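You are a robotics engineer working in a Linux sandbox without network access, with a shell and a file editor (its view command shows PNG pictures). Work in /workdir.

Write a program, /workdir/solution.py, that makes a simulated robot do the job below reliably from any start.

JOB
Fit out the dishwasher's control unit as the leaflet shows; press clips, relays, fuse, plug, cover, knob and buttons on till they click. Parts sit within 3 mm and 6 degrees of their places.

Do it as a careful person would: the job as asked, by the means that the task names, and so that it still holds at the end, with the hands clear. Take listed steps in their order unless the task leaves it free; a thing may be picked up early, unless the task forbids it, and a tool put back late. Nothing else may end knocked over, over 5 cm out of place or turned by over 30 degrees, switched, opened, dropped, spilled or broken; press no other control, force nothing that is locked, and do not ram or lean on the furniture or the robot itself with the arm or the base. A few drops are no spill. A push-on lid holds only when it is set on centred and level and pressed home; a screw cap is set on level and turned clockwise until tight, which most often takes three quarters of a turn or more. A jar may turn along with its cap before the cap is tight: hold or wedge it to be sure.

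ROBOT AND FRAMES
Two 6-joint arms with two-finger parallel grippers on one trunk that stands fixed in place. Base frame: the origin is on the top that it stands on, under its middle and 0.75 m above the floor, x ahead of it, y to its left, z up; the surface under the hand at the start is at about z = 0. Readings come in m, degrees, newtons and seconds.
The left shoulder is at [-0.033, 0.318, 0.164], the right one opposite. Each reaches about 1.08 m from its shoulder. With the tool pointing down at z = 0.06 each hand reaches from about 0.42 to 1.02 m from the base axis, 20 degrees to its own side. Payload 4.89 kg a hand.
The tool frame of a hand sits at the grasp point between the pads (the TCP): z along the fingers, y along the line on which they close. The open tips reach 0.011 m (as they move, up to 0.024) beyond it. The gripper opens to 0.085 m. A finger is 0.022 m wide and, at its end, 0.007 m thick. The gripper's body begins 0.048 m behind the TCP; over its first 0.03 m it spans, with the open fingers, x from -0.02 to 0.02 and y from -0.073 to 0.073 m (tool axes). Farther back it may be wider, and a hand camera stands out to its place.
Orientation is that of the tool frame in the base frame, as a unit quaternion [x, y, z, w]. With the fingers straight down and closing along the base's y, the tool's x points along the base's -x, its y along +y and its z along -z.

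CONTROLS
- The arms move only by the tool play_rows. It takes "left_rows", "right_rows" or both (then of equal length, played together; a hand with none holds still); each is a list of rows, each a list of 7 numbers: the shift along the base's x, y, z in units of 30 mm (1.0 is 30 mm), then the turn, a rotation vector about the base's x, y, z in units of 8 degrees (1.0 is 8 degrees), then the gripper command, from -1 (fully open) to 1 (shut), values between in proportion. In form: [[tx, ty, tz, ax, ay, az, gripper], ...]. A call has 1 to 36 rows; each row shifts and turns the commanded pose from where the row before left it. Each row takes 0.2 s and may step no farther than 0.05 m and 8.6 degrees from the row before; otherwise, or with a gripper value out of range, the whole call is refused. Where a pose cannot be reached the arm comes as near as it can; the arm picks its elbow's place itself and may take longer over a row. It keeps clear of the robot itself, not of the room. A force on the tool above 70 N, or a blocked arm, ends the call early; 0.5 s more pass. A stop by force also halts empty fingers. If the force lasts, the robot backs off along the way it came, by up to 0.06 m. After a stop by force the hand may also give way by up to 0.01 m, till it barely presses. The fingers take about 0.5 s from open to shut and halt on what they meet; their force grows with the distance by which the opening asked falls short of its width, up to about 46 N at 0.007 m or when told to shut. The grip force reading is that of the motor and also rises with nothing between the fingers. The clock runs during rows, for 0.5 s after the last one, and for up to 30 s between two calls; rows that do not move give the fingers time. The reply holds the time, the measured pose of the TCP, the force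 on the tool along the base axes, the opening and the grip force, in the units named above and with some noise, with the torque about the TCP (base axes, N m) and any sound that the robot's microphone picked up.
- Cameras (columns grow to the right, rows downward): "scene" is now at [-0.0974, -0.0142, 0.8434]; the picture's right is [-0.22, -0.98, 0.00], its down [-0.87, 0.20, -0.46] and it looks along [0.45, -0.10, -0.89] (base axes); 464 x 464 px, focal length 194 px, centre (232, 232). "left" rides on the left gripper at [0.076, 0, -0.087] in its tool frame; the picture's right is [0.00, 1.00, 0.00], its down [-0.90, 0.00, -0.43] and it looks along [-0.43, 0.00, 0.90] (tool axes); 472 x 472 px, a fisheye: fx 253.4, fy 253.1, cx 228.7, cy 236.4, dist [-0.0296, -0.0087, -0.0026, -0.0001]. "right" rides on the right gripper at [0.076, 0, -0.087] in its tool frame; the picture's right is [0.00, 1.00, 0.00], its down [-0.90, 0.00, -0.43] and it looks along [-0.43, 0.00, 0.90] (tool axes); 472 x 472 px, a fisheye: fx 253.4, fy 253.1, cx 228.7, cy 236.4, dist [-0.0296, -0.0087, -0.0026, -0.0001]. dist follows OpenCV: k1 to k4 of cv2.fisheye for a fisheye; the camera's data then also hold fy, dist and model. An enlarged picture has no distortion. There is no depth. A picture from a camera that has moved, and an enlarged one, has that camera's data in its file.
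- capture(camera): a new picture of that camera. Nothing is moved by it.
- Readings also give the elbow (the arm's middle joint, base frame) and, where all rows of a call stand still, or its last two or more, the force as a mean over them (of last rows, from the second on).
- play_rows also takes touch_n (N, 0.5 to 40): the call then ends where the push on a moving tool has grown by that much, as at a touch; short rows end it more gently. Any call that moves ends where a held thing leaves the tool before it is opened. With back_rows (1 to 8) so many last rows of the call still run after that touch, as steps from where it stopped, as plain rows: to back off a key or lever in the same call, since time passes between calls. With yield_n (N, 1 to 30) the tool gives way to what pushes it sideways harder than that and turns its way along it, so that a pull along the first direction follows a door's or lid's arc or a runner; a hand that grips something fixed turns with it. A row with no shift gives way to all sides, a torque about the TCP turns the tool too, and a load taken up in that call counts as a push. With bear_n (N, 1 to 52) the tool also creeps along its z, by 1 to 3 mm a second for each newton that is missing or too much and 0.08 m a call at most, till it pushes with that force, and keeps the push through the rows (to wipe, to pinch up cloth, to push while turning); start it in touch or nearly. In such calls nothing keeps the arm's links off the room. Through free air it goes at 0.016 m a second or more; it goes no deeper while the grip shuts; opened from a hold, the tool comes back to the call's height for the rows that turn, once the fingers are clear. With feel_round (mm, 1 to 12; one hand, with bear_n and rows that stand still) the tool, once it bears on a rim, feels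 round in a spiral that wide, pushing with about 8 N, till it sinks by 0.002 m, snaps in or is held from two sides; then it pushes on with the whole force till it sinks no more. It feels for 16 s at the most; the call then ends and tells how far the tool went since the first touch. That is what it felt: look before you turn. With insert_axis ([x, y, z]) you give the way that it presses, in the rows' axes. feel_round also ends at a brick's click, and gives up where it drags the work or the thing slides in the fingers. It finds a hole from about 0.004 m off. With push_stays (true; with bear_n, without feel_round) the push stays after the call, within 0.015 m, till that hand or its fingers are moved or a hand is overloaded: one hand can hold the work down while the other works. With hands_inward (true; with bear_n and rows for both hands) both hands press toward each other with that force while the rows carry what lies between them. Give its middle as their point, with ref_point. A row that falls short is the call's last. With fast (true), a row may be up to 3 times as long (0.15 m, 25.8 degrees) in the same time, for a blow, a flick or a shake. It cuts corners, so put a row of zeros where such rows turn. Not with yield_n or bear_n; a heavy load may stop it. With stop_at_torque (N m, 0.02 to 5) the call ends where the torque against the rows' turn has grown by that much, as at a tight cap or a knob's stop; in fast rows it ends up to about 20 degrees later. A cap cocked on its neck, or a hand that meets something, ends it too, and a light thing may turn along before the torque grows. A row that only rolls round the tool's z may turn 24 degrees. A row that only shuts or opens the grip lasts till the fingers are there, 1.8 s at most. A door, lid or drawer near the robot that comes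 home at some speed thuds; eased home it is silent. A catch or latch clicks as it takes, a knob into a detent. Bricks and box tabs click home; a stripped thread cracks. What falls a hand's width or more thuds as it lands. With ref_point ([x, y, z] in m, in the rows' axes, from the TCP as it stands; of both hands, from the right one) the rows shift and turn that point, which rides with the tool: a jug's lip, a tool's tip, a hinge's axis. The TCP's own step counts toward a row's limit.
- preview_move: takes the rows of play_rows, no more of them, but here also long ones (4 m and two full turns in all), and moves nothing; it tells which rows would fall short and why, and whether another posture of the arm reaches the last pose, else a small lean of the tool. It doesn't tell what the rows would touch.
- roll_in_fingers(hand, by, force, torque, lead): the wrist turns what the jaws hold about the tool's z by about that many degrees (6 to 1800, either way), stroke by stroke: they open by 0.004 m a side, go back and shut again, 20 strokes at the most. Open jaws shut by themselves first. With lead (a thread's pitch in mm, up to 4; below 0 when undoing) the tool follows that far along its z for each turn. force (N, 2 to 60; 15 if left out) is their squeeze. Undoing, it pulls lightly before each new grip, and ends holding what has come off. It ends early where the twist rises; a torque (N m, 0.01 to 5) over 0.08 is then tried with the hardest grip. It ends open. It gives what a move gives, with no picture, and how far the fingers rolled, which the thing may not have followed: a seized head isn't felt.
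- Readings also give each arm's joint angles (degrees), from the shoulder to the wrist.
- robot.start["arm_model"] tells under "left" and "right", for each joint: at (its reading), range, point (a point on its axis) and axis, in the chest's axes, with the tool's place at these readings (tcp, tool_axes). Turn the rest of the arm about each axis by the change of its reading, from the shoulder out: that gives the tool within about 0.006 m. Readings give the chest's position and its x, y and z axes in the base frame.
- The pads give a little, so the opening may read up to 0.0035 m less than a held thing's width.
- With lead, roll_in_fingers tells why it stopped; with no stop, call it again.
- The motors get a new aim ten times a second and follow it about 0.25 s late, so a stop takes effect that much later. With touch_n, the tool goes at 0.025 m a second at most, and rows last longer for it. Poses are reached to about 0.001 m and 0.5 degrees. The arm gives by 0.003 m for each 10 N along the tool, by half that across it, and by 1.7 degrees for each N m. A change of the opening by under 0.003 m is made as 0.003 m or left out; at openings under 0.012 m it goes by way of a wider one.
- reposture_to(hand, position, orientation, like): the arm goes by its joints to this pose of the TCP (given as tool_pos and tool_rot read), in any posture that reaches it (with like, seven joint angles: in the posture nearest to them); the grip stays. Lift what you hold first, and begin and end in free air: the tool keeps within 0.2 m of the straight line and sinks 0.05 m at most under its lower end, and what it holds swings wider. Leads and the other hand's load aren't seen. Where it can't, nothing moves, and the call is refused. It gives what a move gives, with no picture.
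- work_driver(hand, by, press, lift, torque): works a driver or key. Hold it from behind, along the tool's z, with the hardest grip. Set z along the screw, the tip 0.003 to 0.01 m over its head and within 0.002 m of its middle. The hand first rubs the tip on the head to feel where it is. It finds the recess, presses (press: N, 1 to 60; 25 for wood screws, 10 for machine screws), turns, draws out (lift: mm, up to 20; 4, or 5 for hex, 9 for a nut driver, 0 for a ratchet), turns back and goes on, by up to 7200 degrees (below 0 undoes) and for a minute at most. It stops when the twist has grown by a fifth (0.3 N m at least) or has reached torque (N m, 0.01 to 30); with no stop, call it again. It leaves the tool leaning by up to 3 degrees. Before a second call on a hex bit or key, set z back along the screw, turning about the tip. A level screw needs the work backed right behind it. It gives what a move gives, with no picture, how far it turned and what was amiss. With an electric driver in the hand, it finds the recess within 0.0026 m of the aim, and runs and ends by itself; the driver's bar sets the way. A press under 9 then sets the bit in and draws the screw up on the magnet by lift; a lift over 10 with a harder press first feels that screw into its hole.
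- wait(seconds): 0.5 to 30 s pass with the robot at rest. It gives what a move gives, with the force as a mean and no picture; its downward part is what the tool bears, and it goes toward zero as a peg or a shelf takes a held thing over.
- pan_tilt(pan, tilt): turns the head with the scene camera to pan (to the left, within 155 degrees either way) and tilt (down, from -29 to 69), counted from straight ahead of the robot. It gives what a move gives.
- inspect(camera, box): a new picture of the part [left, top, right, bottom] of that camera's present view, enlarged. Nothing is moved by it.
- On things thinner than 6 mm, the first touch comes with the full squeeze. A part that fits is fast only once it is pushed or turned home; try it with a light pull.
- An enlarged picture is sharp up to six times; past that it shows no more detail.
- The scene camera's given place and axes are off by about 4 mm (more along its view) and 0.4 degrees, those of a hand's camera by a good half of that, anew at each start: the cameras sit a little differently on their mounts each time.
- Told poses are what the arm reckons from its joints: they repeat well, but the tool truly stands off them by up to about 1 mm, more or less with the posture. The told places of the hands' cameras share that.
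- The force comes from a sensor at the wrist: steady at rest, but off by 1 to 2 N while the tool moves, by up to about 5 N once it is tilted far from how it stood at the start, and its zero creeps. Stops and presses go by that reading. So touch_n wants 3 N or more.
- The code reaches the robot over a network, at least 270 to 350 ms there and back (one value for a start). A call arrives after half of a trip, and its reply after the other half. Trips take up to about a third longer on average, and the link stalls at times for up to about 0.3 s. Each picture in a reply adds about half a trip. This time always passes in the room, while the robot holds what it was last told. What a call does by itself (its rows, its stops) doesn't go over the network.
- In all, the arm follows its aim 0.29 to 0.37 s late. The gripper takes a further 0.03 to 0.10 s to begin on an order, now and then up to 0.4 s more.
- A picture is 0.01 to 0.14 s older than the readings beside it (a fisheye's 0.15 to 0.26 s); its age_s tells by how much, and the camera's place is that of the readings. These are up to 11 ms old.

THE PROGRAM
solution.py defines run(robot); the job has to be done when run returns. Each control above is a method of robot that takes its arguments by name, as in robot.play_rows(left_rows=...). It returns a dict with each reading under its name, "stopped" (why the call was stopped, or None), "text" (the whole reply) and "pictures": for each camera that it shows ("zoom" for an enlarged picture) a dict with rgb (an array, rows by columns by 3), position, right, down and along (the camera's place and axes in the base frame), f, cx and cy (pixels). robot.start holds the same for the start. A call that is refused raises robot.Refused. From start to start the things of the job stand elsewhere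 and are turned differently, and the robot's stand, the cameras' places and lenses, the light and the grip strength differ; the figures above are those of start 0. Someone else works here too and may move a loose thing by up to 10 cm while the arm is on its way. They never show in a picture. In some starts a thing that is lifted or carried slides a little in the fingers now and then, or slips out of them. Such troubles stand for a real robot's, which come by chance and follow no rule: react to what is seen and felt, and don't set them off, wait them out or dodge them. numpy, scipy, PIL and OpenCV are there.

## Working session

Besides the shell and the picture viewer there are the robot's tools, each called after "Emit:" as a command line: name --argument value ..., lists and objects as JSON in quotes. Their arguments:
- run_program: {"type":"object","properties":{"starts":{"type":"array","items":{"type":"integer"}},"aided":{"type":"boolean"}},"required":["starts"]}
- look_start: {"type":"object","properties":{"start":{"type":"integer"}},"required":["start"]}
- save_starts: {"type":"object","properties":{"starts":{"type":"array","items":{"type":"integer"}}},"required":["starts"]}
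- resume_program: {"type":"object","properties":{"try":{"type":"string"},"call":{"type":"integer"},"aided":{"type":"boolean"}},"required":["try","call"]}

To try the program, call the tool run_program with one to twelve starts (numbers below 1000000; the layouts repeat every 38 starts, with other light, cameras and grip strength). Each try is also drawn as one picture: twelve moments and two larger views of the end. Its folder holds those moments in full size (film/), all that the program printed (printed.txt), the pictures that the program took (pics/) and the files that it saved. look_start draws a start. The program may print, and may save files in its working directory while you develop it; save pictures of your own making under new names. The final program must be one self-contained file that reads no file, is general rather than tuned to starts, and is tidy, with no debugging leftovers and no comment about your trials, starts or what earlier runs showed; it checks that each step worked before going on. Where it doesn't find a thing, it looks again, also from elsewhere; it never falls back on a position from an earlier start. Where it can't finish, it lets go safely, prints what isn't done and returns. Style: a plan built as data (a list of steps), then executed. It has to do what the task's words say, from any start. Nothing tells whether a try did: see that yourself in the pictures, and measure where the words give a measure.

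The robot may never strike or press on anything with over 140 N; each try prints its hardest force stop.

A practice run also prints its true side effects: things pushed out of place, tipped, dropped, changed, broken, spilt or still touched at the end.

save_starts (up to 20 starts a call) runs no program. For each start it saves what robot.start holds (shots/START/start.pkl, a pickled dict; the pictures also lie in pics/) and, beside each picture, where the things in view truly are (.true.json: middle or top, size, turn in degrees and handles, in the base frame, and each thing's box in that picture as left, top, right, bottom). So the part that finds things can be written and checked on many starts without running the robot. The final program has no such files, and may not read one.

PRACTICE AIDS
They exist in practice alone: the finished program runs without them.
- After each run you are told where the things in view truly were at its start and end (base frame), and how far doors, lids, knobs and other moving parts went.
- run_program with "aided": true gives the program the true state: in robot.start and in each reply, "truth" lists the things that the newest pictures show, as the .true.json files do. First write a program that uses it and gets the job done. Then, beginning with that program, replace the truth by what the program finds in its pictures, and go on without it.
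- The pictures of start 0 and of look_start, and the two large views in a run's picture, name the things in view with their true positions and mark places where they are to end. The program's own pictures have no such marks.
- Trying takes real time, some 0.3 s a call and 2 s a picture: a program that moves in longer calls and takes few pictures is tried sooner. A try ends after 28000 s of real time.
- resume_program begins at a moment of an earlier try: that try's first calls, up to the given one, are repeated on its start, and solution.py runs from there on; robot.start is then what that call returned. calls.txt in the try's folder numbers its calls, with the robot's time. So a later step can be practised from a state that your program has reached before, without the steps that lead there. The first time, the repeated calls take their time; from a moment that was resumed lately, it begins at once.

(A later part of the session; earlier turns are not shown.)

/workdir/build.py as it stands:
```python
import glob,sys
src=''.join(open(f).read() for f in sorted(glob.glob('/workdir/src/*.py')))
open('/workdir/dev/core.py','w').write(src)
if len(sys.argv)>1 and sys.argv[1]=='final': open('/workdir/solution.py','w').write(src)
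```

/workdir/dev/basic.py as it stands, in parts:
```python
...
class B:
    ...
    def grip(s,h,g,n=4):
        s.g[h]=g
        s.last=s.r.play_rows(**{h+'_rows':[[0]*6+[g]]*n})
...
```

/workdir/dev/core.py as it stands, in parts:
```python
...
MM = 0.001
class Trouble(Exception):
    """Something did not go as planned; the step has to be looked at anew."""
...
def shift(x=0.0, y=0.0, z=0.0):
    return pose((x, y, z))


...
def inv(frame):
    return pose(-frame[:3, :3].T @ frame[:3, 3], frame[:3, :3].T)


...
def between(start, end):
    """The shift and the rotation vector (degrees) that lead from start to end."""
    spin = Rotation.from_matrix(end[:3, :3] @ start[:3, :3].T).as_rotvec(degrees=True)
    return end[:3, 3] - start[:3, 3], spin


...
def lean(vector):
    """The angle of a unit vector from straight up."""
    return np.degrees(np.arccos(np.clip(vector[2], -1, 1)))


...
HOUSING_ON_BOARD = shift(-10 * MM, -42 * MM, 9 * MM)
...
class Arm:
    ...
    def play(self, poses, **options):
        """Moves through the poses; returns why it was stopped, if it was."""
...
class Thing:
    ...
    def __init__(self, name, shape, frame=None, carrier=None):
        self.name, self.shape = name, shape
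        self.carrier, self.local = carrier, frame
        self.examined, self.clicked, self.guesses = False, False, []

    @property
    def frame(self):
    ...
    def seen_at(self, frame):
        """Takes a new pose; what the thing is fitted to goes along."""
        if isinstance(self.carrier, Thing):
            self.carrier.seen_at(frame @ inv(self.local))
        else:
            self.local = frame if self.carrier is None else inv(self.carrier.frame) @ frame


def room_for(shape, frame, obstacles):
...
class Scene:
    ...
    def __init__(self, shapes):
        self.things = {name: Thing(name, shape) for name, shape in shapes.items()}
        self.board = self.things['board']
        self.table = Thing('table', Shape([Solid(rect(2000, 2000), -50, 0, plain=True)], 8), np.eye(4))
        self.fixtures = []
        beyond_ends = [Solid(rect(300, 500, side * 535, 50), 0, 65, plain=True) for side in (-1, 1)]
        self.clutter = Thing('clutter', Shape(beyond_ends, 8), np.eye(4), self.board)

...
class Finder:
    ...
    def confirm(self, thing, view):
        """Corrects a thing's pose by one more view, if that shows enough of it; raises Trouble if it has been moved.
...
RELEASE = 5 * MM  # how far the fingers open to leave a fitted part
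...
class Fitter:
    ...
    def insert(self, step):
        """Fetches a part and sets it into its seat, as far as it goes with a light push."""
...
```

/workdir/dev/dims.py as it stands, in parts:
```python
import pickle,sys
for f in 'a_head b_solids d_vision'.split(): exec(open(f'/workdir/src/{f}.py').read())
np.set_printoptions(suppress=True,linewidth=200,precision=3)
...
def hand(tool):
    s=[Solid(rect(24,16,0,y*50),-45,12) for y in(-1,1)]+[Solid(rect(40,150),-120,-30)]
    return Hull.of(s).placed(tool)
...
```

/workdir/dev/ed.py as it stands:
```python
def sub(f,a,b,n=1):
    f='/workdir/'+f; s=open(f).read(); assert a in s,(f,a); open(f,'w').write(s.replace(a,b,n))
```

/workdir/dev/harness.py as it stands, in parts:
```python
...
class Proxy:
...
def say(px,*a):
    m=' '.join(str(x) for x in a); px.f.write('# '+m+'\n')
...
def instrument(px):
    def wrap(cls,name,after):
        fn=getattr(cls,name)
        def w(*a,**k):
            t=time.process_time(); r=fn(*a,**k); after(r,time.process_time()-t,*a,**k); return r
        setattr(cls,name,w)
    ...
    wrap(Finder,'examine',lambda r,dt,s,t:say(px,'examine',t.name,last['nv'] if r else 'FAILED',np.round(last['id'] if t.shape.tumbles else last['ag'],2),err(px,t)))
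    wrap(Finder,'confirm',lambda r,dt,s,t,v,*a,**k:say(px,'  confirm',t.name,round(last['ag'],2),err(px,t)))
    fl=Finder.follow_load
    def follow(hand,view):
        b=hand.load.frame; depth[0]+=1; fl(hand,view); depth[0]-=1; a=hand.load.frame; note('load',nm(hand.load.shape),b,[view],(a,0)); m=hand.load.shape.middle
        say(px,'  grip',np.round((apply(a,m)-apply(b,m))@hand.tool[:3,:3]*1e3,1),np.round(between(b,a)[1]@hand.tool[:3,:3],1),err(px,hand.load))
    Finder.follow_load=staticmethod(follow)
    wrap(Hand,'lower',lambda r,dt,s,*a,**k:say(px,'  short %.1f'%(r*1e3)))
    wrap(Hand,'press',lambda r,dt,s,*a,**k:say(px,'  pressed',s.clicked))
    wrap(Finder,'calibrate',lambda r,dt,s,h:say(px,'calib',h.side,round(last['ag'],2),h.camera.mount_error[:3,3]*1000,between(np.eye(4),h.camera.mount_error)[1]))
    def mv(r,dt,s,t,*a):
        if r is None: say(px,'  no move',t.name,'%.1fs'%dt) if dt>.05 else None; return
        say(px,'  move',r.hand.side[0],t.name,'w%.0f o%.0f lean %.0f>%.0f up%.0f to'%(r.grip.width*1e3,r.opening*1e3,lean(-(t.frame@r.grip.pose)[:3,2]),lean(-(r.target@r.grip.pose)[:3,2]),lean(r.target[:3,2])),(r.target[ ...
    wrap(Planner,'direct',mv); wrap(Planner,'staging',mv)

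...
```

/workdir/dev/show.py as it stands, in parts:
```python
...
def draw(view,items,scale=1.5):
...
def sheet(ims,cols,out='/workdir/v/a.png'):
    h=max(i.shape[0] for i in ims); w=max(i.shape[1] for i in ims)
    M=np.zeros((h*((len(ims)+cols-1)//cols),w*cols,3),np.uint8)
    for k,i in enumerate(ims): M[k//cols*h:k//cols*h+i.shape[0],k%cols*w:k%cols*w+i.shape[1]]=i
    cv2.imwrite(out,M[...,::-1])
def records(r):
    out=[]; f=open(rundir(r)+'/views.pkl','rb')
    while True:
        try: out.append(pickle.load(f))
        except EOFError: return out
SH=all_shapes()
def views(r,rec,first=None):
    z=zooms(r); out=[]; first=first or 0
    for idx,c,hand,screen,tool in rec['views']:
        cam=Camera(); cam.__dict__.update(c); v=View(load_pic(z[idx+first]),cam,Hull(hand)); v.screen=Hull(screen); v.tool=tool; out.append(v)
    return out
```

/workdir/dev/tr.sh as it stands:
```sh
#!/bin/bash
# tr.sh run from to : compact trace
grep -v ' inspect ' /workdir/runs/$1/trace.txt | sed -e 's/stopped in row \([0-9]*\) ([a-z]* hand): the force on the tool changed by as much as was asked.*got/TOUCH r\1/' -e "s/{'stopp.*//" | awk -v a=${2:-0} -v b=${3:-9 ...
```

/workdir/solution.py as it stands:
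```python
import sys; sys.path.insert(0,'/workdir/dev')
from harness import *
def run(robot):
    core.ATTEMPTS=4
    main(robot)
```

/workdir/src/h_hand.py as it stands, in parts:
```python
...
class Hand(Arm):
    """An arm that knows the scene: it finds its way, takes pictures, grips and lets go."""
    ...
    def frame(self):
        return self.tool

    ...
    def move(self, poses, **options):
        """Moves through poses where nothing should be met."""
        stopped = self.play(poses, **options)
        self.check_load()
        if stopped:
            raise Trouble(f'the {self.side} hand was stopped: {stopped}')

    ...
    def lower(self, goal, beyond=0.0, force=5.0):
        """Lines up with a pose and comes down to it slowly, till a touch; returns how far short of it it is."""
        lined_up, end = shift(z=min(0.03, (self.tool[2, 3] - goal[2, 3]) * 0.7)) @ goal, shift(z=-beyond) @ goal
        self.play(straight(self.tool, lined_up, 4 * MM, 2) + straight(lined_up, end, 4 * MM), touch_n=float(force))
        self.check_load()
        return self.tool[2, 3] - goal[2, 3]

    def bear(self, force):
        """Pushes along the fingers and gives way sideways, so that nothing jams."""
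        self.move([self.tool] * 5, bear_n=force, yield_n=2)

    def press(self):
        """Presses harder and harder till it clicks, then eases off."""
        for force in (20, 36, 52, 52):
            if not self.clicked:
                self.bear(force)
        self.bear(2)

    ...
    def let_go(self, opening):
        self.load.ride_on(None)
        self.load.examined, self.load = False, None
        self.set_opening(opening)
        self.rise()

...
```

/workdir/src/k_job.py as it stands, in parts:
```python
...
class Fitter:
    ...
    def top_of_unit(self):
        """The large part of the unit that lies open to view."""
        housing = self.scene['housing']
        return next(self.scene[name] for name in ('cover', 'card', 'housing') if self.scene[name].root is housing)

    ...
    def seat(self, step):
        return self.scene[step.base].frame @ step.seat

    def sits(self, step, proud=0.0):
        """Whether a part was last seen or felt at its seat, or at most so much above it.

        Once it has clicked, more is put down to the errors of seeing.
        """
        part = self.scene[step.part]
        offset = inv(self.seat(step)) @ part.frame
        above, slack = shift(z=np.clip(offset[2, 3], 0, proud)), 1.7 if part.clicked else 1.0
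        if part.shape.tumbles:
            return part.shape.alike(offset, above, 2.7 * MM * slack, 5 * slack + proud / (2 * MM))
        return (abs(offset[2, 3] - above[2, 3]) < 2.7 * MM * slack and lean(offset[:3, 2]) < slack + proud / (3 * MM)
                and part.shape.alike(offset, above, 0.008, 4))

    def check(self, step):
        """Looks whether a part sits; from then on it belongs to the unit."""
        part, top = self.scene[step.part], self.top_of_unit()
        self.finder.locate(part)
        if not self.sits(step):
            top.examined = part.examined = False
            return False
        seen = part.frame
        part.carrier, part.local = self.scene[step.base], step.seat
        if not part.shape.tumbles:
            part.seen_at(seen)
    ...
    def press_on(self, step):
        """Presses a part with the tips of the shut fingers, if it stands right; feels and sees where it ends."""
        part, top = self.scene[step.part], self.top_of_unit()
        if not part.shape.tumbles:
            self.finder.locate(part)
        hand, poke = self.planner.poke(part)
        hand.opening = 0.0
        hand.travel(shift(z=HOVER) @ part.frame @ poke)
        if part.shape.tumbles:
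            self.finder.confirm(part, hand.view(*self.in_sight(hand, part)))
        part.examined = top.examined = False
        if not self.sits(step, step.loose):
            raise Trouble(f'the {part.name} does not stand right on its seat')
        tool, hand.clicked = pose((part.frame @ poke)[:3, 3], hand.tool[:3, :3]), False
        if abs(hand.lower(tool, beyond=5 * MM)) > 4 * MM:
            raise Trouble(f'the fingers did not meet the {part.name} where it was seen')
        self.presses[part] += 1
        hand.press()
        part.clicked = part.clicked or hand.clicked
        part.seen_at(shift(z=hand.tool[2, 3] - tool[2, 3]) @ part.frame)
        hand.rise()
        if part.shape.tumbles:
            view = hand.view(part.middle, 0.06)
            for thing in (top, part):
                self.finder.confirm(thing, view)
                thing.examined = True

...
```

```bash
cd /workdir && cat src/c_shapes.py
```

```text
# ------------------------------------------------------------------ shapes

PINS = [(-74, -44), (74, -44), (74, 44)]
SHAFTS = {'knob': (-30, -38), 'green button': (18, -38), 'red button': (52, -38)}
SOCKETS = {  # middle, outside, mouth, colour
    'first blue relay': ((-58, 32), (30, 19), (24.6, 12.6), 'blue'),
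    'second blue relay': ((-20, 32), (30, 19), (24.6, 12.6), 'blue'),
    'orange relay': ((22, 32), (30, 23), (20.6, 16.6), 'orange'),
    'fuse': ((-58, -8), (26, 15), (21.6, 9.6), 'yellow'),
    'plug': ((60, 4), (18, 22), (12.6, 16.6), 'purple'),
}
CARD_IN_HOUSING = shift(17 * MM, 0, 15 * MM)
COVER_ON_HOUSING = shift(z=20 * MM)
HOUSING_ON_BOARD = shift(-10 * MM, -42 * MM, 9 * MM)


def peg(middle, bottom, top, colour=None):
    """A pin or a shaft with its tapered tip."""
    return [Solid(circle(6.4, *middle), bottom, top - 1.5),
            Solid(circle(6.4, *middle), top - 1.5, top, colour, upper=circle(3.4, *middle), plain=True)]


def board_shape():
    slots = [(-249.3, 23, 11), (-184.5, 23, 11), (-119.7, 19, 15), (-58, 20, 8)]
    return Shape([Solid(rect(730, 230), 0, 9, 'wood'), Solid(rect(300, 34, -128, 75.5), 9, 17, 'wood')]
                 + [Solid(rect(width, depth, x, 75.5), 17, 17) for x, width, depth in slots]
                 + [Solid(rect(8, 100, x, -40), 9, 17) for x in (-285, -195)], 8)


def leaflet_shape():
    return Shape([Solid(rect(398, 193), 0, 265, 'grey', upper=rect(398, 40, 0, 76.5))], 10)


def housing_shape():
    solids = [Solid(rect(220, 130), 0, 4, 'black', plain=True),
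              Solid(rect(27.5, 47, -86.8), 4, 35, rounding=0.5),
              Solid(rect(30, 25.5, -86.8), 4, 37.7, 'yellow', rounding=1.0)]
    for side in (-1, 1):
        solids += [Solid(rect(220, 6, 0, side * 62), 0, 20), Solid(rect(6, 130, side * 107), 0, 20),
                   Solid(rect(202, 2, 0, side * 60), 20, 26, upper=rect(202, 0.8, 0, side * 59.8)),
                   Solid(rect(2, 112, side * 105), 20, 26, upper=rect(0.8, 112, side * 104.8))]
    solids += [Solid(circle(11.6, x + 17, y), 4, 15) for x, y in PINS + [(-74, 44), (0, 10)]]
    return Shape(solids + [solid for x, y in PINS for solid in peg((x + 17, y), 15, 28)], 3, clarity=0.62)


def card_shape():
    solids = [Solid(rect(170, 112), 0, 2.6, 'green'), Solid(rect(44, 14, 0, -5), 2.6, 24)]
    for middle, outside, mouth, colour in SOCKETS.values():
        solids += [Solid(rect(*outside, *middle), 2.6, 9.6, colour), Solid(rect(*mouth, *middle), 9.6, 9.6)]
    for middle in SHAFTS.values():
        solids += [Solid(rect(12, 12, *middle), 2.6, 9.6, 'black', rounding=0.6)] + peg(middle, 9.6, 53.6)
    return Shape(solids + [Solid(circle(7, *middle), 2.6, 2.6) for middle in PINS], 3)


def cover_shape():
    return Shape([Solid(rect(220, 130), 0, 38, 'white'), Solid(rect(60, 28, 0, 5), 38, 52.5, 'black', rounding=1.3)]
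                 + [Solid(circle(10, x + 17, y), 38, 38) for x, y in SHAFTS.values()]
                 + [Solid(rect(2, 30, x, 37), 38, 38) for x in range(-98, -61, 6)], 3)


class Block(Shape):
    """A relay, the fuse or the plug: a rounded body on a black foot."""
    tumbles = True

    def __init__(self, size, foot, colour):
        width, depth, height = size
        super().__init__([Solid(rect(width, depth), 6, height, colour, rounding=1.3),
                          Solid(rect(*foot), 1, 6, 'black'),
                          Solid(rect(foot[0] - 2, foot[1] - 2), 0, 1, 'black', upper=rect(*foot)),
                          Solid(rect(width - 6, 4), height, height)], 1.2)
        self.size, self.colour = np.array(size) * MM, colour
        steps = np.linspace(-0.4, 0.4, 7)
        self.core = np.array(list(itertools.product(steps * width, steps * depth, 6 + (steps + 0.5) * (height - 6)))) * MM
        self.end_core = self.core


class Cap(Shape):
    """A clip, a button or the knob: a round body with a bore from below."""
    tumbles, is_round = True, True

    def __init__(self, diameter, height, colour):
        super().__init__([Solid(circle(diameter), 0, height - 1.5, colour),
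                          Solid(circle(diameter), height - 1.5, height, colour, upper=circle(diameter - 3)),
                          Solid(circle(9.2), 0, 0, facing=-1), Solid(circle(6.4), 0, 0, 'black', facing=-1)], 1.0)
        self.size, self.colour = np.array([diameter, diameter, height]) * MM, colour
        self.core = np.linspace([0, 0, 0], [0, 0, height - 1.5], 20) * MM
        self.end_core = at_height(circle(diameter - 4), height / 2)


def tip_reach(opening):
    """How far the finger tips stand beyond the TCP."""
    return -0.03315 + np.sqrt(0.05715 ** 2 - (opening / 2 - 0.0057) ** 2)


@functools.cache
def _hand_shape(opening):
    half, tip, knuckle = opening / 2, tip_reach(opening * MM) / MM, 63 + 0.12 * opening

    def span(width, inner, outer):
        return rect(width, outer - inner, 0, side * (inner + outer) / 2)

    solids = [Solid(rect(40, 2 * knuckle), -85, -48), Solid(rect(76, 90), -300, -85),
              Solid(rect(70, 36, 66), -120, -82), Solid(rect(26, 50, -42), -124, -84)]
    for side in (-1, 1):
        solids += [Solid(span(22, half, half + 7.5), tip - 9, tip),
                   Solid(span(27, half, half + 31), tip - 45, tip - 9, upper=span(22, half, half + 12)),
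                   Solid(span(38, 0, knuckle), -60, tip - 45, upper=span(30, half - 3, half + 31))]
    return Shape(solids, 5)


def hand_shape(opening):
    """The gripper with its camera and wrist, in the tool's frame."""
    return _hand_shape(int(round(opening / MM)))
```

```bash
cd /workdir && dev/tr.sh 025_start13 346 354 200; dev/tr.sh 025_start13 364 368 200; python - <<'E'
import sys; sys.path.insert(0,'/workdir/dev')
from show import *
r='/workdir/runs/025_start13'
R=records(r); ims=[]
for n in (349,359,365):
    rec=[x for x in R if x['n']==n][-1]
    print(n,[ {k:v for k,v in t.items() if k in('centre','tilt','yaw','size')} for t in rec['truth'] if 'orange relay' in t['name'] and 'centre' in t][:2])
    for v in views(r,rec)[:1]: ims.append(draw(v,[(SH['orange relay'],rec['res'][0])],1))
sheet(ims,3)
E
cat src/j_planner.py
```

```text
348 t636.5 r n10  p[446.3, -163.2, 85.5] f[0.1, -0.2, 0.1] g34.8  
#   confirm orange relay 0.86 err[-0.6, -0.3, -1.0] lean90/90 yaw122/122.0
350 t640.8 r n14 {'touch_n': 5.0} p[446.7, -162.9, 35.5] f[-0.4, -0.5, 0.0] g34.8  
#   short 0.2
351 t642.6 r n3  p[447.5, -163.0, 37.7] f[0.5, 1.1, 6.2] g21.3  
352 t644.8 r n3  p[447.6, -163.0, 37.7] f[-0.1, 0.2, -0.2] g35.5  
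# TROUBLE orange relay: the fingers did not get hold of the orange relay
353 t646.7 r n5  p[446.2, -163.0, 85.2] f[-0.8, 0.4, -0.2] g35.5  
364 t661.3 r n10  p[444.4, -150.4, 84.1] f[0.2, -0.5, 0.5] g35.5  
#   confirm orange relay 0.89 err[-0.7, -0.5, -0.8] lean98/98 yaw-141/35.0
366 t665.6 r n14 {'touch_n': 5.0} p[445.5, -150.6, 33.2] f[0.0, 0.0, 0.8] g35.5  
#   short -0.2
367 t667.3 r n3  p[445.6, -150.6, 33.4] f[0.2, 0.1, 1.0] g20.7  
368 t669.3 r n5  p[445.2, -150.5, 83.1] f[0.5, -0.1, 0.5] g20.7  
349 [{'centre': [0.441, -0.159, 0.015], 'size': [0.028, 0.021, 0.031], 'yaw': 122.0, 'tilt': 90}]
359 [{'centre': [0.441, -0.153, 0.016], 'size': [0.028, 0.021, 0.031], 'yaw': 35.0, 'tilt': 98}]
365 [{'centre': [0.441, -0.153, 0.016], 'size': [0.028, 0.021, 0.031], 'yaw': 35.0, 'tilt': 98}]


# ---------------------------------------------------------------- planning

RELEASE = 5 * MM  # how far the fingers open to leave a fitted part
FINGER_HALF_WIDTH = 0.011
HANDLES = {  # where the finger tips go on a large part, and its width there along y, in mm
    'housing': [((x, y, 10), 6) for x in (0, -20, 20) for y in (62, -62)],
    'card': [((-6, -5, 11), 14)],
    'cover': [((0, 5, 40), 28)],
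}


class Grip:
    """How a hand holds a thing: the tool's pose in the thing's frame."""

    def __init__(self, tips, closing, back, width, cost):
        self.tips = pose(tips, np.array([np.cross(back, closing), closing, -back]).T)
        self.pose = self.tips @ shift(z=-tip_reach(width))
        self.width, self.cost = width, cost


class Move(NamedTuple):
    """A hand takes a thing with a grip, opened so far beforehand, and brings it to the target."""
    hand: Hand
    thing: Thing
    grip: Grip
    opening: float
    target: np.ndarray


def top_grips(thing):
    """The grips from straight above a thing that stands upright."""
    shape = thing.shape
    if not shape.tumbles:
        return [Grip(np.array(tips) * MM, Y * side, Z, width * MM, abs(tips[0]) / 100)
                for tips, width in HANDLES[thing.name] for side in (1, -1)]
    if shape.is_round:
        depths, closings = (11, 8), [(turn('z', angle)[:3, 1], 0) for angle in range(0, 360, 30)]
    else:
        depths, closings = (14, 9), [(Y, 0), (-Y, 0), (X, 0.2), (-X, 0.2)]
    return [Grip(Z * (shape.size[2] - depth * MM) + np.cross(Z, closing) * aside * MM, closing, Z,
                 np.ptp(shape.corners @ closing), cost + (depths[0] - depth + abs(aside)) / 10)
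            for depth in depths for closing, cost in closings for aside in (0, 5, -5)]


def slanted_grip(shape, closing, back, ups, lifted, aside, cost):
    """A grip as deep as the table allows in two stances of a small part; None if that holds too little."""
    reach, across = shape.corners @ closing, np.cross(back, closing)
    width, tips = np.ptp(reach), shape.core.mean(0) - back * 5 * MM + across * aside
    tips = tips + closing * (reach.min() + width / 2 - tips @ closing)
    for up, spare in list(zip(ups, (2 * MM + lifted, 2 * MM))) * 2:
        lowest = tips @ up - FINGER_HALF_WIDTH * abs(across @ up) - (width / 2 + 0.012) * abs(closing @ up)
        tips = tips + up * max(0.0, (shape.corners @ up).min() + spare - lowest)
    core = (shape.end_core if abs(closing[2]) > 0.1 else shape.core) - tips
    held = np.mean((np.abs(core @ across) < FINGER_HALF_WIDTH) & (core @ back > 0.5 * MM))
    return Grip(tips, closing, back, width, cost + 2 * max(0.0, 0.6 - held)) if held > 0.25 else None


def stances(shape, up, upright):
    """Triples of a closing direction, a direction that is to point up when the part is let go, and a cost.

    A cap may be let go before it is tipped all the way, and settles by itself.
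    A part that lies hemmed in may be taken any way round, just to get it out.
    """
    if not shape.is_round:
        closings = [X, Y]
    elif abs(up[2]) < 0.9:
        closings = [unit(np.cross(up, Z))]
    else:
        closings = [turn('z', angle)[:3, 0] for angle in range(0, 180, 30)]
    for closing in (closing for closing in closings if abs(closing @ up) < 0.65):
        for new_up in [Z] if upright else [np.cross(Z, closing), np.cross(closing, Z)]:
            yield closing, new_up, 0.0
            if shape.is_round and abs(new_up @ up) < 0.5:
                yield closing, unit(new_up + 0.4 * up), 0.3
    if not upright and abs(up[2]) < 0.65:
        side = face_up(shape, up * [1, 1, 0])
        for angle in range(0, 180, 15):
            yield Rotation.from_rotvec(side * angle, degrees=True).apply(Z), side, 1.0 + (angle % 90 != 0)


def tipping_grips(shape, frame, upright):
    """Pairs of a grip and the direction in the part that is up as it is set down, upright or on its side."""
    up, found = frame[2, :3], []
    for (closing, new_up, cost), slant in itertools.product(stances(shape, up, upright), range(-70, 71, 5)):
        back = Rotation.from_rotvec(closing * slant, degrees=True).apply(new_up)
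        first = lean(frame[:3, :3] @ back)
        whole = np.degrees(np.arccos(np.clip(up @ new_up, -1, 1)))
        if first <= 45 and first + abs(slant) < whole + 25 and (abs(slant) >= 45 or slant % 15 == 0):
            cost += (first / 45) ** 2 + (slant / 70) ** 4
            grips = [slanted_grip(shape, closing * side, back, (up, new_up), lifted * MM, aside * MM,
                                  cost + 0.06 * (lifted + abs(aside)))
                     for side in (1, -1) for lifted in (0, 3, 6, 9) for aside in (0, 5, -5, 7.5, -7.5)]
            found += [(grip, new_up) for grip in grips if grip]
    return sorted(found, key=lambda pair: pair[0].cost)


def set_down(shape, up, spot, angle):
    """The pose of a part that rests on a spot with a direction of its own pointing up."""
    rot = turn('z', angle)[:3, :3] @ Rotation.align_vectors([Z], [up])[0].as_matrix()
    return pose(spot - (rot @ shape.middle) * [1, 1, 0] - Z * (shape.corners @ up).min(), rot)


def count_near(marks, hand, tool, distance, angle):
    """How many of the marks, pairs of a hand and a pose, are near this one."""
    return sum(other is hand and np.linalg.norm(mark[:3, 3] - tool[:3, 3]) < distance and apart(mark, tool)[1] < angle
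               for other, mark in marks)


class Planner:
    """Chooses hands, grips and places for which there is room. It would rather not try the same thing twice."""

    def __init__(self, scene, hands):
        self.scene, self.hands = scene, hands
        self.tried, self.refused = [], []

    def tries(self, hand, tool):
        return count_near(self.tried, hand, tool, 4 * MM, 6)

    def chosen(self, move):
        self.tried += [(move.hand, frame @ move.grip.pose) for frame in (move.thing.frame, move.target)]
        return move

    def ease(self, hand, thing, tool, opening, wary=False):
        """The room for a hand that comes down to a pose; it may come much closer to the board and the table."""
        floor = [self.scene.board, self.scene.table]
        others = [other for other in self.scene.obstacles(floor, wary) if other.root is not thing and other not in floor]
        least = 4 * room_for(hand_shape(opening), tool, floor)
        for height in (0, 0.012, 0.03, HOVER):
            if least > 0:
                least = min(least, hand.room(shift(z=height) @ tool, opening, others, margin=6))
        return least

    def opening(self, hand, thing, frame, grip, need):
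        """How wide the hand can open to take a thing with so much room to spare; None if not enough."""
        for extra in (14 * MM, 7 * MM):
            if self.ease(hand, thing, frame @ grip.pose, grip.width + extra) > need:
                return grip.width + extra
        return None

    def is_refused(self, hand, tool):
        return count_near(self.refused, hand, tool, 0.02, 12) > 0

    def can_do(self, hand, *tools):
        """Whether the robot itself says that the hand gets down to these poses, one after the other."""
        if any(self.is_refused(hand, tool) for tool in tools):
            return False
        way = []
        hand.make_way()
        for low in tools:
            high = shift(z=0.1) @ low
            across = hand.sweep(way[-1] if way else hand.tool, high)
            way += (across or [])[::-3][::-1] + [low, high]
            if across is None or not hand.reaches(way):
                self.refused.append((hand, low))
                return False
        return True

    def direct(self, thing, targets):
        """A move that brings an upright thing to one of the targets, pairs of a pose and a cost; or None."""
        if lean(thing.frame[:3, 2]) > 35:
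            return None
        self.refused, eases = [], {}
        holds = [(3 * hand.reluctance(thing.middle) + grip.cost + self.tries(hand, thing.frame @ grip.pose), hand, grip)
                 for hand in self.hands for grip in top_grips(thing)]
        options = sorted(itertools.product(holds, targets), key=lambda option: option[0][0] + option[1][1])
        opening = functools.cache(lambda hand, grip, need: self.opening(hand, thing, thing.frame, grip, need))
        for need, ((_, hand, grip), (target, _)) in itertools.product((2.5 * MM, 1.0 * MM), options):
            if opening(hand, grip, need) is None:
                continue
            tool = target @ grip.pose
            key = (hand, np.rint(np.append(tool, grip.width) / MM).astype(int).tobytes())
            if key not in eases:
                eases[key] = self.ease(hand, thing, tool, grip.width + RELEASE)
            if eases[key] > need and self.can_do(hand, thing.frame @ grip.pose, tool):
                return self.chosen(Move(hand, thing, grip, opening(hand, grip, need), target))
        return None

    def poke(self, thing):
        """A hand, and the pose in a thing's frame at which its shut fingers touch the middle of its top."""
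        self.refused = []
        top = shift(*apply(thing.frame, Z * thing.shape.corners[:, 2].max())) @ turn('z', heading(thing.frame[:3, 0]))
        top = top @ DOWN @ shift(z=-tip_reach(0))
        for hand in sorted(self.hands, key=lambda hand: hand.reluctance(thing.middle)):
            tools = sorted((top @ turn('z', angle) for angle in range(0, 360, 30)), key=lambda t: apart(t, hand.tool)[1])
            for need, tool in itertools.product((3.5 * MM, MM), tools):
                if self.ease(hand, thing, tool, 0) > need and self.can_do(hand, tool):
                    return hand, inv(thing.frame) @ tool
        raise Trouble(f'no hand can press on the {thing.name}')

    def staging(self, thing):
        """A move that sets a small part down on a free spot: upright, or else so that it can be tipped next."""
        self.refused, spots = [], self.scene.free_spots(but=[thing])
        hands = sorted(self.hands, key=lambda hand: hand.reluctance(thing.middle))
        for upright in (True, False):
            grips = [(grip, up) for grip, up in tipping_grips(thing.shape, thing.frame, upright)
                     if self.clears_table(thing, grip, up)]
            for need, hand in itertools.product((4 * MM, 1.5 * MM), hands):
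                for grip, up in sorted(grips, key=lambda pair: pair[0].cost + self.tries(hand, thing.frame @ pair[0].pose)):
                    opening = self.opening(hand, thing, thing.frame, grip, need)
                    if opening is None or not self.can_do(hand, thing.frame @ grip.pose):
                        continue
                    for target in itertools.islice(self.places(hand, thing, grip, up, spots), 4):
                        if self.can_do(hand, thing.frame @ grip.pose, target @ grip.pose):
                            return self.chosen(Move(hand, thing, grip, opening, target))
        return None

    def clears_table(self, thing, grip, up):
        tool = set_down(thing.shape, up, Z * 0, 0) @ grip.pose
        return room_for(hand_shape(grip.width), tool, [self.scene.table]) > 1.5 * MM

    def places(self, hand, thing, grip, up, spots):
        """The poses on free spots at which the hand can set a part down, the nearest and least turned first."""
        targets = [(0.02 * rank + np.linalg.norm(spot - thing.middle) / 2, set_down(thing.shape, up, spot, angle))
                   for rank, spot in enumerate(spots) for angle in range(0, 360, 30)]
        for _, target in sorted(targets, key=lambda pair: pair[0] + apart(thing.frame, pair[1])[1] / 1000
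                                + self.tries(hand, pair[1] @ grip.pose)):
            tool = target @ grip.pose
            if self.is_refused(hand, tool) or self.ease(hand, thing, tool, grip.width + 14 * MM, wary=True) < 5 * MM:
                continue
            if up[2] > 0.9 or self.can_be_tipped(hand, thing, target):
                yield target

    def can_be_tipped(self, hand, thing, frame):
        grips = (grip for grip, up in tipping_grips(thing.shape, frame, True) if self.clears_table(thing, grip, up))
        return any(self.opening(hand, thing, frame, grip, 5 * MM) for grip in itertools.islice(grips, 12))
```

View /workdir/v/a.png

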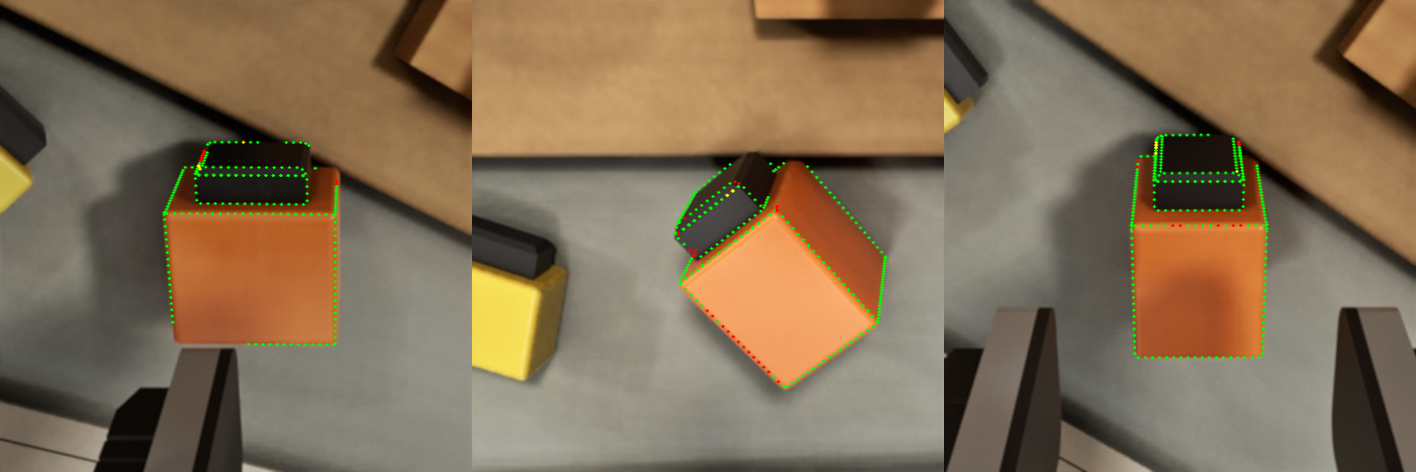

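```bash
cd /workdir && cat dev/ed.py && cat > /tmp/e.py <<'E'
import sys; sys.path.insert(0,'/workdir/dev')
from ed import sub
sub('g_scene',"""        self.examined, self.clicked, self.guesses = False, False, []
""","""        self.examined, self.clicked, self.guesses = False, False, []
        self.rest_height = np.inf  # where it stands level on the board, which is known better than it can be seen
""")
sub('g_scene',"""        else:
            self.local = frame if self.carrier is None else inv(self.carrier.frame) @ frame
""","""        elif self.carrier is not None:
            self.local = inv(self.carrier.frame) @ frame
        elif abs(frame[2, 3] - self.rest_height) < 3 * MM and lean(frame[:3, 2]) < 1.2:
            self.local = shift(z=self.rest_height - frame[2, 3]) @ frame
        else:
            self.local = frame
""")
sub('g_scene',"""        self.board = self.things['board']
""","""        self.board = self.things['board']
        self.things['housing'].rest_height = HOUSING_ON_BOARD[2, 3]
""")
sub('h_hand',"""        self.move([self.tool] * 5, bear_n=force, yield_n=2)
""","""        self.play([self.tool] * 5, bear_n=force, yield_n=2)
""")
sub('h_hand',"(20, 36, 52, 52)","(15, 22, 29, 36, 44, 52, 52)")
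sub('k_job',"""        if part.shape.tumbles:
            self.finder.confirm(top, hand.view(move.target[:3, 3], 0.06))
        elif step.action == 'lay_in':
            self.finder.confirm(top, hand.view(top.middle + hand.tool[:3, 0] * 0.07, 0.08))
        goal, hand.clicked = self.seat(step) @ turned @ inv(part.local), False
        if 2.5 * MM < hand.lower(goal, beyond=2 * MM, force=5 + hand.weight) < step.loose + 6 * MM:
            hand.bear(9)
        if hand.tool[2, 3] - goal[2, 3] > step.loose:
            top.examined = False
            raise Trouble(f'the {part.name} does not find its way into its seat')
        hand.let_go(move.grip.width + RELEASE)
        part.clicked = hand.clicked
""","""        if part.shape.tumbles:
            self.finder.confirm(top, hand.view(move.target[:3, 3], 0.06))
        goal, hand.clicked = self.seat(step) @ turned @ inv(part.local), False
        if 2.5 * MM < hand.lower(goal, beyond=5 * MM, force=5 + hand.weight) < step.loose + 6 * MM:
            hand.bear(9)
        top.examined = False
        if not (hand.clicked or -3.5 * MM < hand.tool[2, 3] - goal[2, 3] < step.loose):
            raise Trouble(f'the {part.name} does not find its way into its seat')
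        if part.shape.tumbles:
            hand.press()
        part.clicked = hand.clicked
        hand.let_go(move.grip.width + RELEASE)
        if part.clicked and part.shape.tumbles:
            self.look_down(hand, part)
""")
sub('k_job',"""        if abs(hand.lower(tool, beyond=5 * MM)) > 4 * MM:
""","""        if not -4 * MM < hand.lower(tool, beyond=5 * MM) < 7 * MM:
""")
sub('k_job',"""        if part.shape.tumbles:
            view = hand.view(part.middle, 0.06)
            for thing in (top, part):
                self.finder.confirm(thing, view)
                thing.examined = True
""","""        if part.shape.tumbles:
            self.look_down(hand, part)

    def look_down(self, hand, part):
        \"\"\"Sees the unit, and the small part just pressed, from where the hand has risen to.\"\"\"
        view = hand.view(part.middle, 0.06)
        for thing in (self.top_of_unit(), part):
            self.finder.confirm(thing, view)
            thing.examined = True
""")
E
python /tmp/e.py && python build.py && grep -n "def insert" -A32 src/k_job.py
```

```text
def sub(f,a,b,n=1):
    f='/workdir/'+f; s=open(f).read(); assert a in s,(f,a); open(f,'w').write(s.replace(a,b,n))Traceback (most recent call last):
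  File "/tmp/e.py", line 3, in <module>
    sub('g_scene',"""        self.examined, self.clicked, self.guesses = False, False, []
    ~~~^^^^^^^^^^^^^^^^^^^^^^^^^^^^^^^^^^^^^^^^^^^^^^^^^^^^^^^^^^^^^^^^^^^^^^^^^^^^^^^^^^
    ""","""        self.examined, self.clicked, self.guesses = False, False, []
    ^^^^^^^^^^^^^^^^^^^^^^^^^^^^^^^^^^^^^^^^^^^^^^^^^^^^^^^^^^^^^^^^^^^^^^^^^^^
            self.rest_height = np.inf  # where it stands level on the board, which is known better than it can be seen
            ^^^^^^^^^^^^^^^^^^^^^^^^^^^^^^^^^^^^^^^^^^^^^^^^^^^^^^^^^^^^^^^^^^^^^^^^^^^^^^^^^^^^^^^^^^^^^^^^^^^^^^^^^^
    """)
    ^^^^
  File "/workdir/dev/ed.py", line 2, in sub
    f='/workdir/'+f; s=open(f).read(); assert a in s,(f,a); open(f,'w').write(s.replace(a,b,n))
                       ~~~~^^^
FileNotFoundError: [Errno 2] No such file or directory: '/workdir/g_scene'
```

```bash
cd /workdir && cat > dev/ed.py <<'E'
def sub(f,a,b,n=1):
    f='/workdir/'+(f if '/' in f else f'src/{f}.py'); s=open(f).read(); assert a in s,(f,a); open(f,'w').write(s.replace(a,b,n))
E
python /tmp/e.py && python build.py && python - <<'E'
import sys; sys.path.insert(0,'/workdir/dev')
from ed import sub
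sub('dev/harness.py',"""    wrap(Hand,'press',lambda r,dt,s,*a,**k:say(px,'  pressed',s.clicked))""",
"""    pr=Hand.press
    def press(h):
        a=h.tool; n=px.n; pr(h); g,sp=between(a,h.tool)
        say(px,'  pressed',h.clicked,'grip' if h.load else 'poke','calls',px.n-n,'moved',(g*1e3).round(1),'turned',(sp@a[:3,:3]).round(1))
    Hand.press=press""")
E
cat solution.py
```

```text
import sys; sys.path.insert(0,'/workdir/dev')
from harness import *
def run(robot):
    core.ATTEMPTS=4
    main(robot)
```

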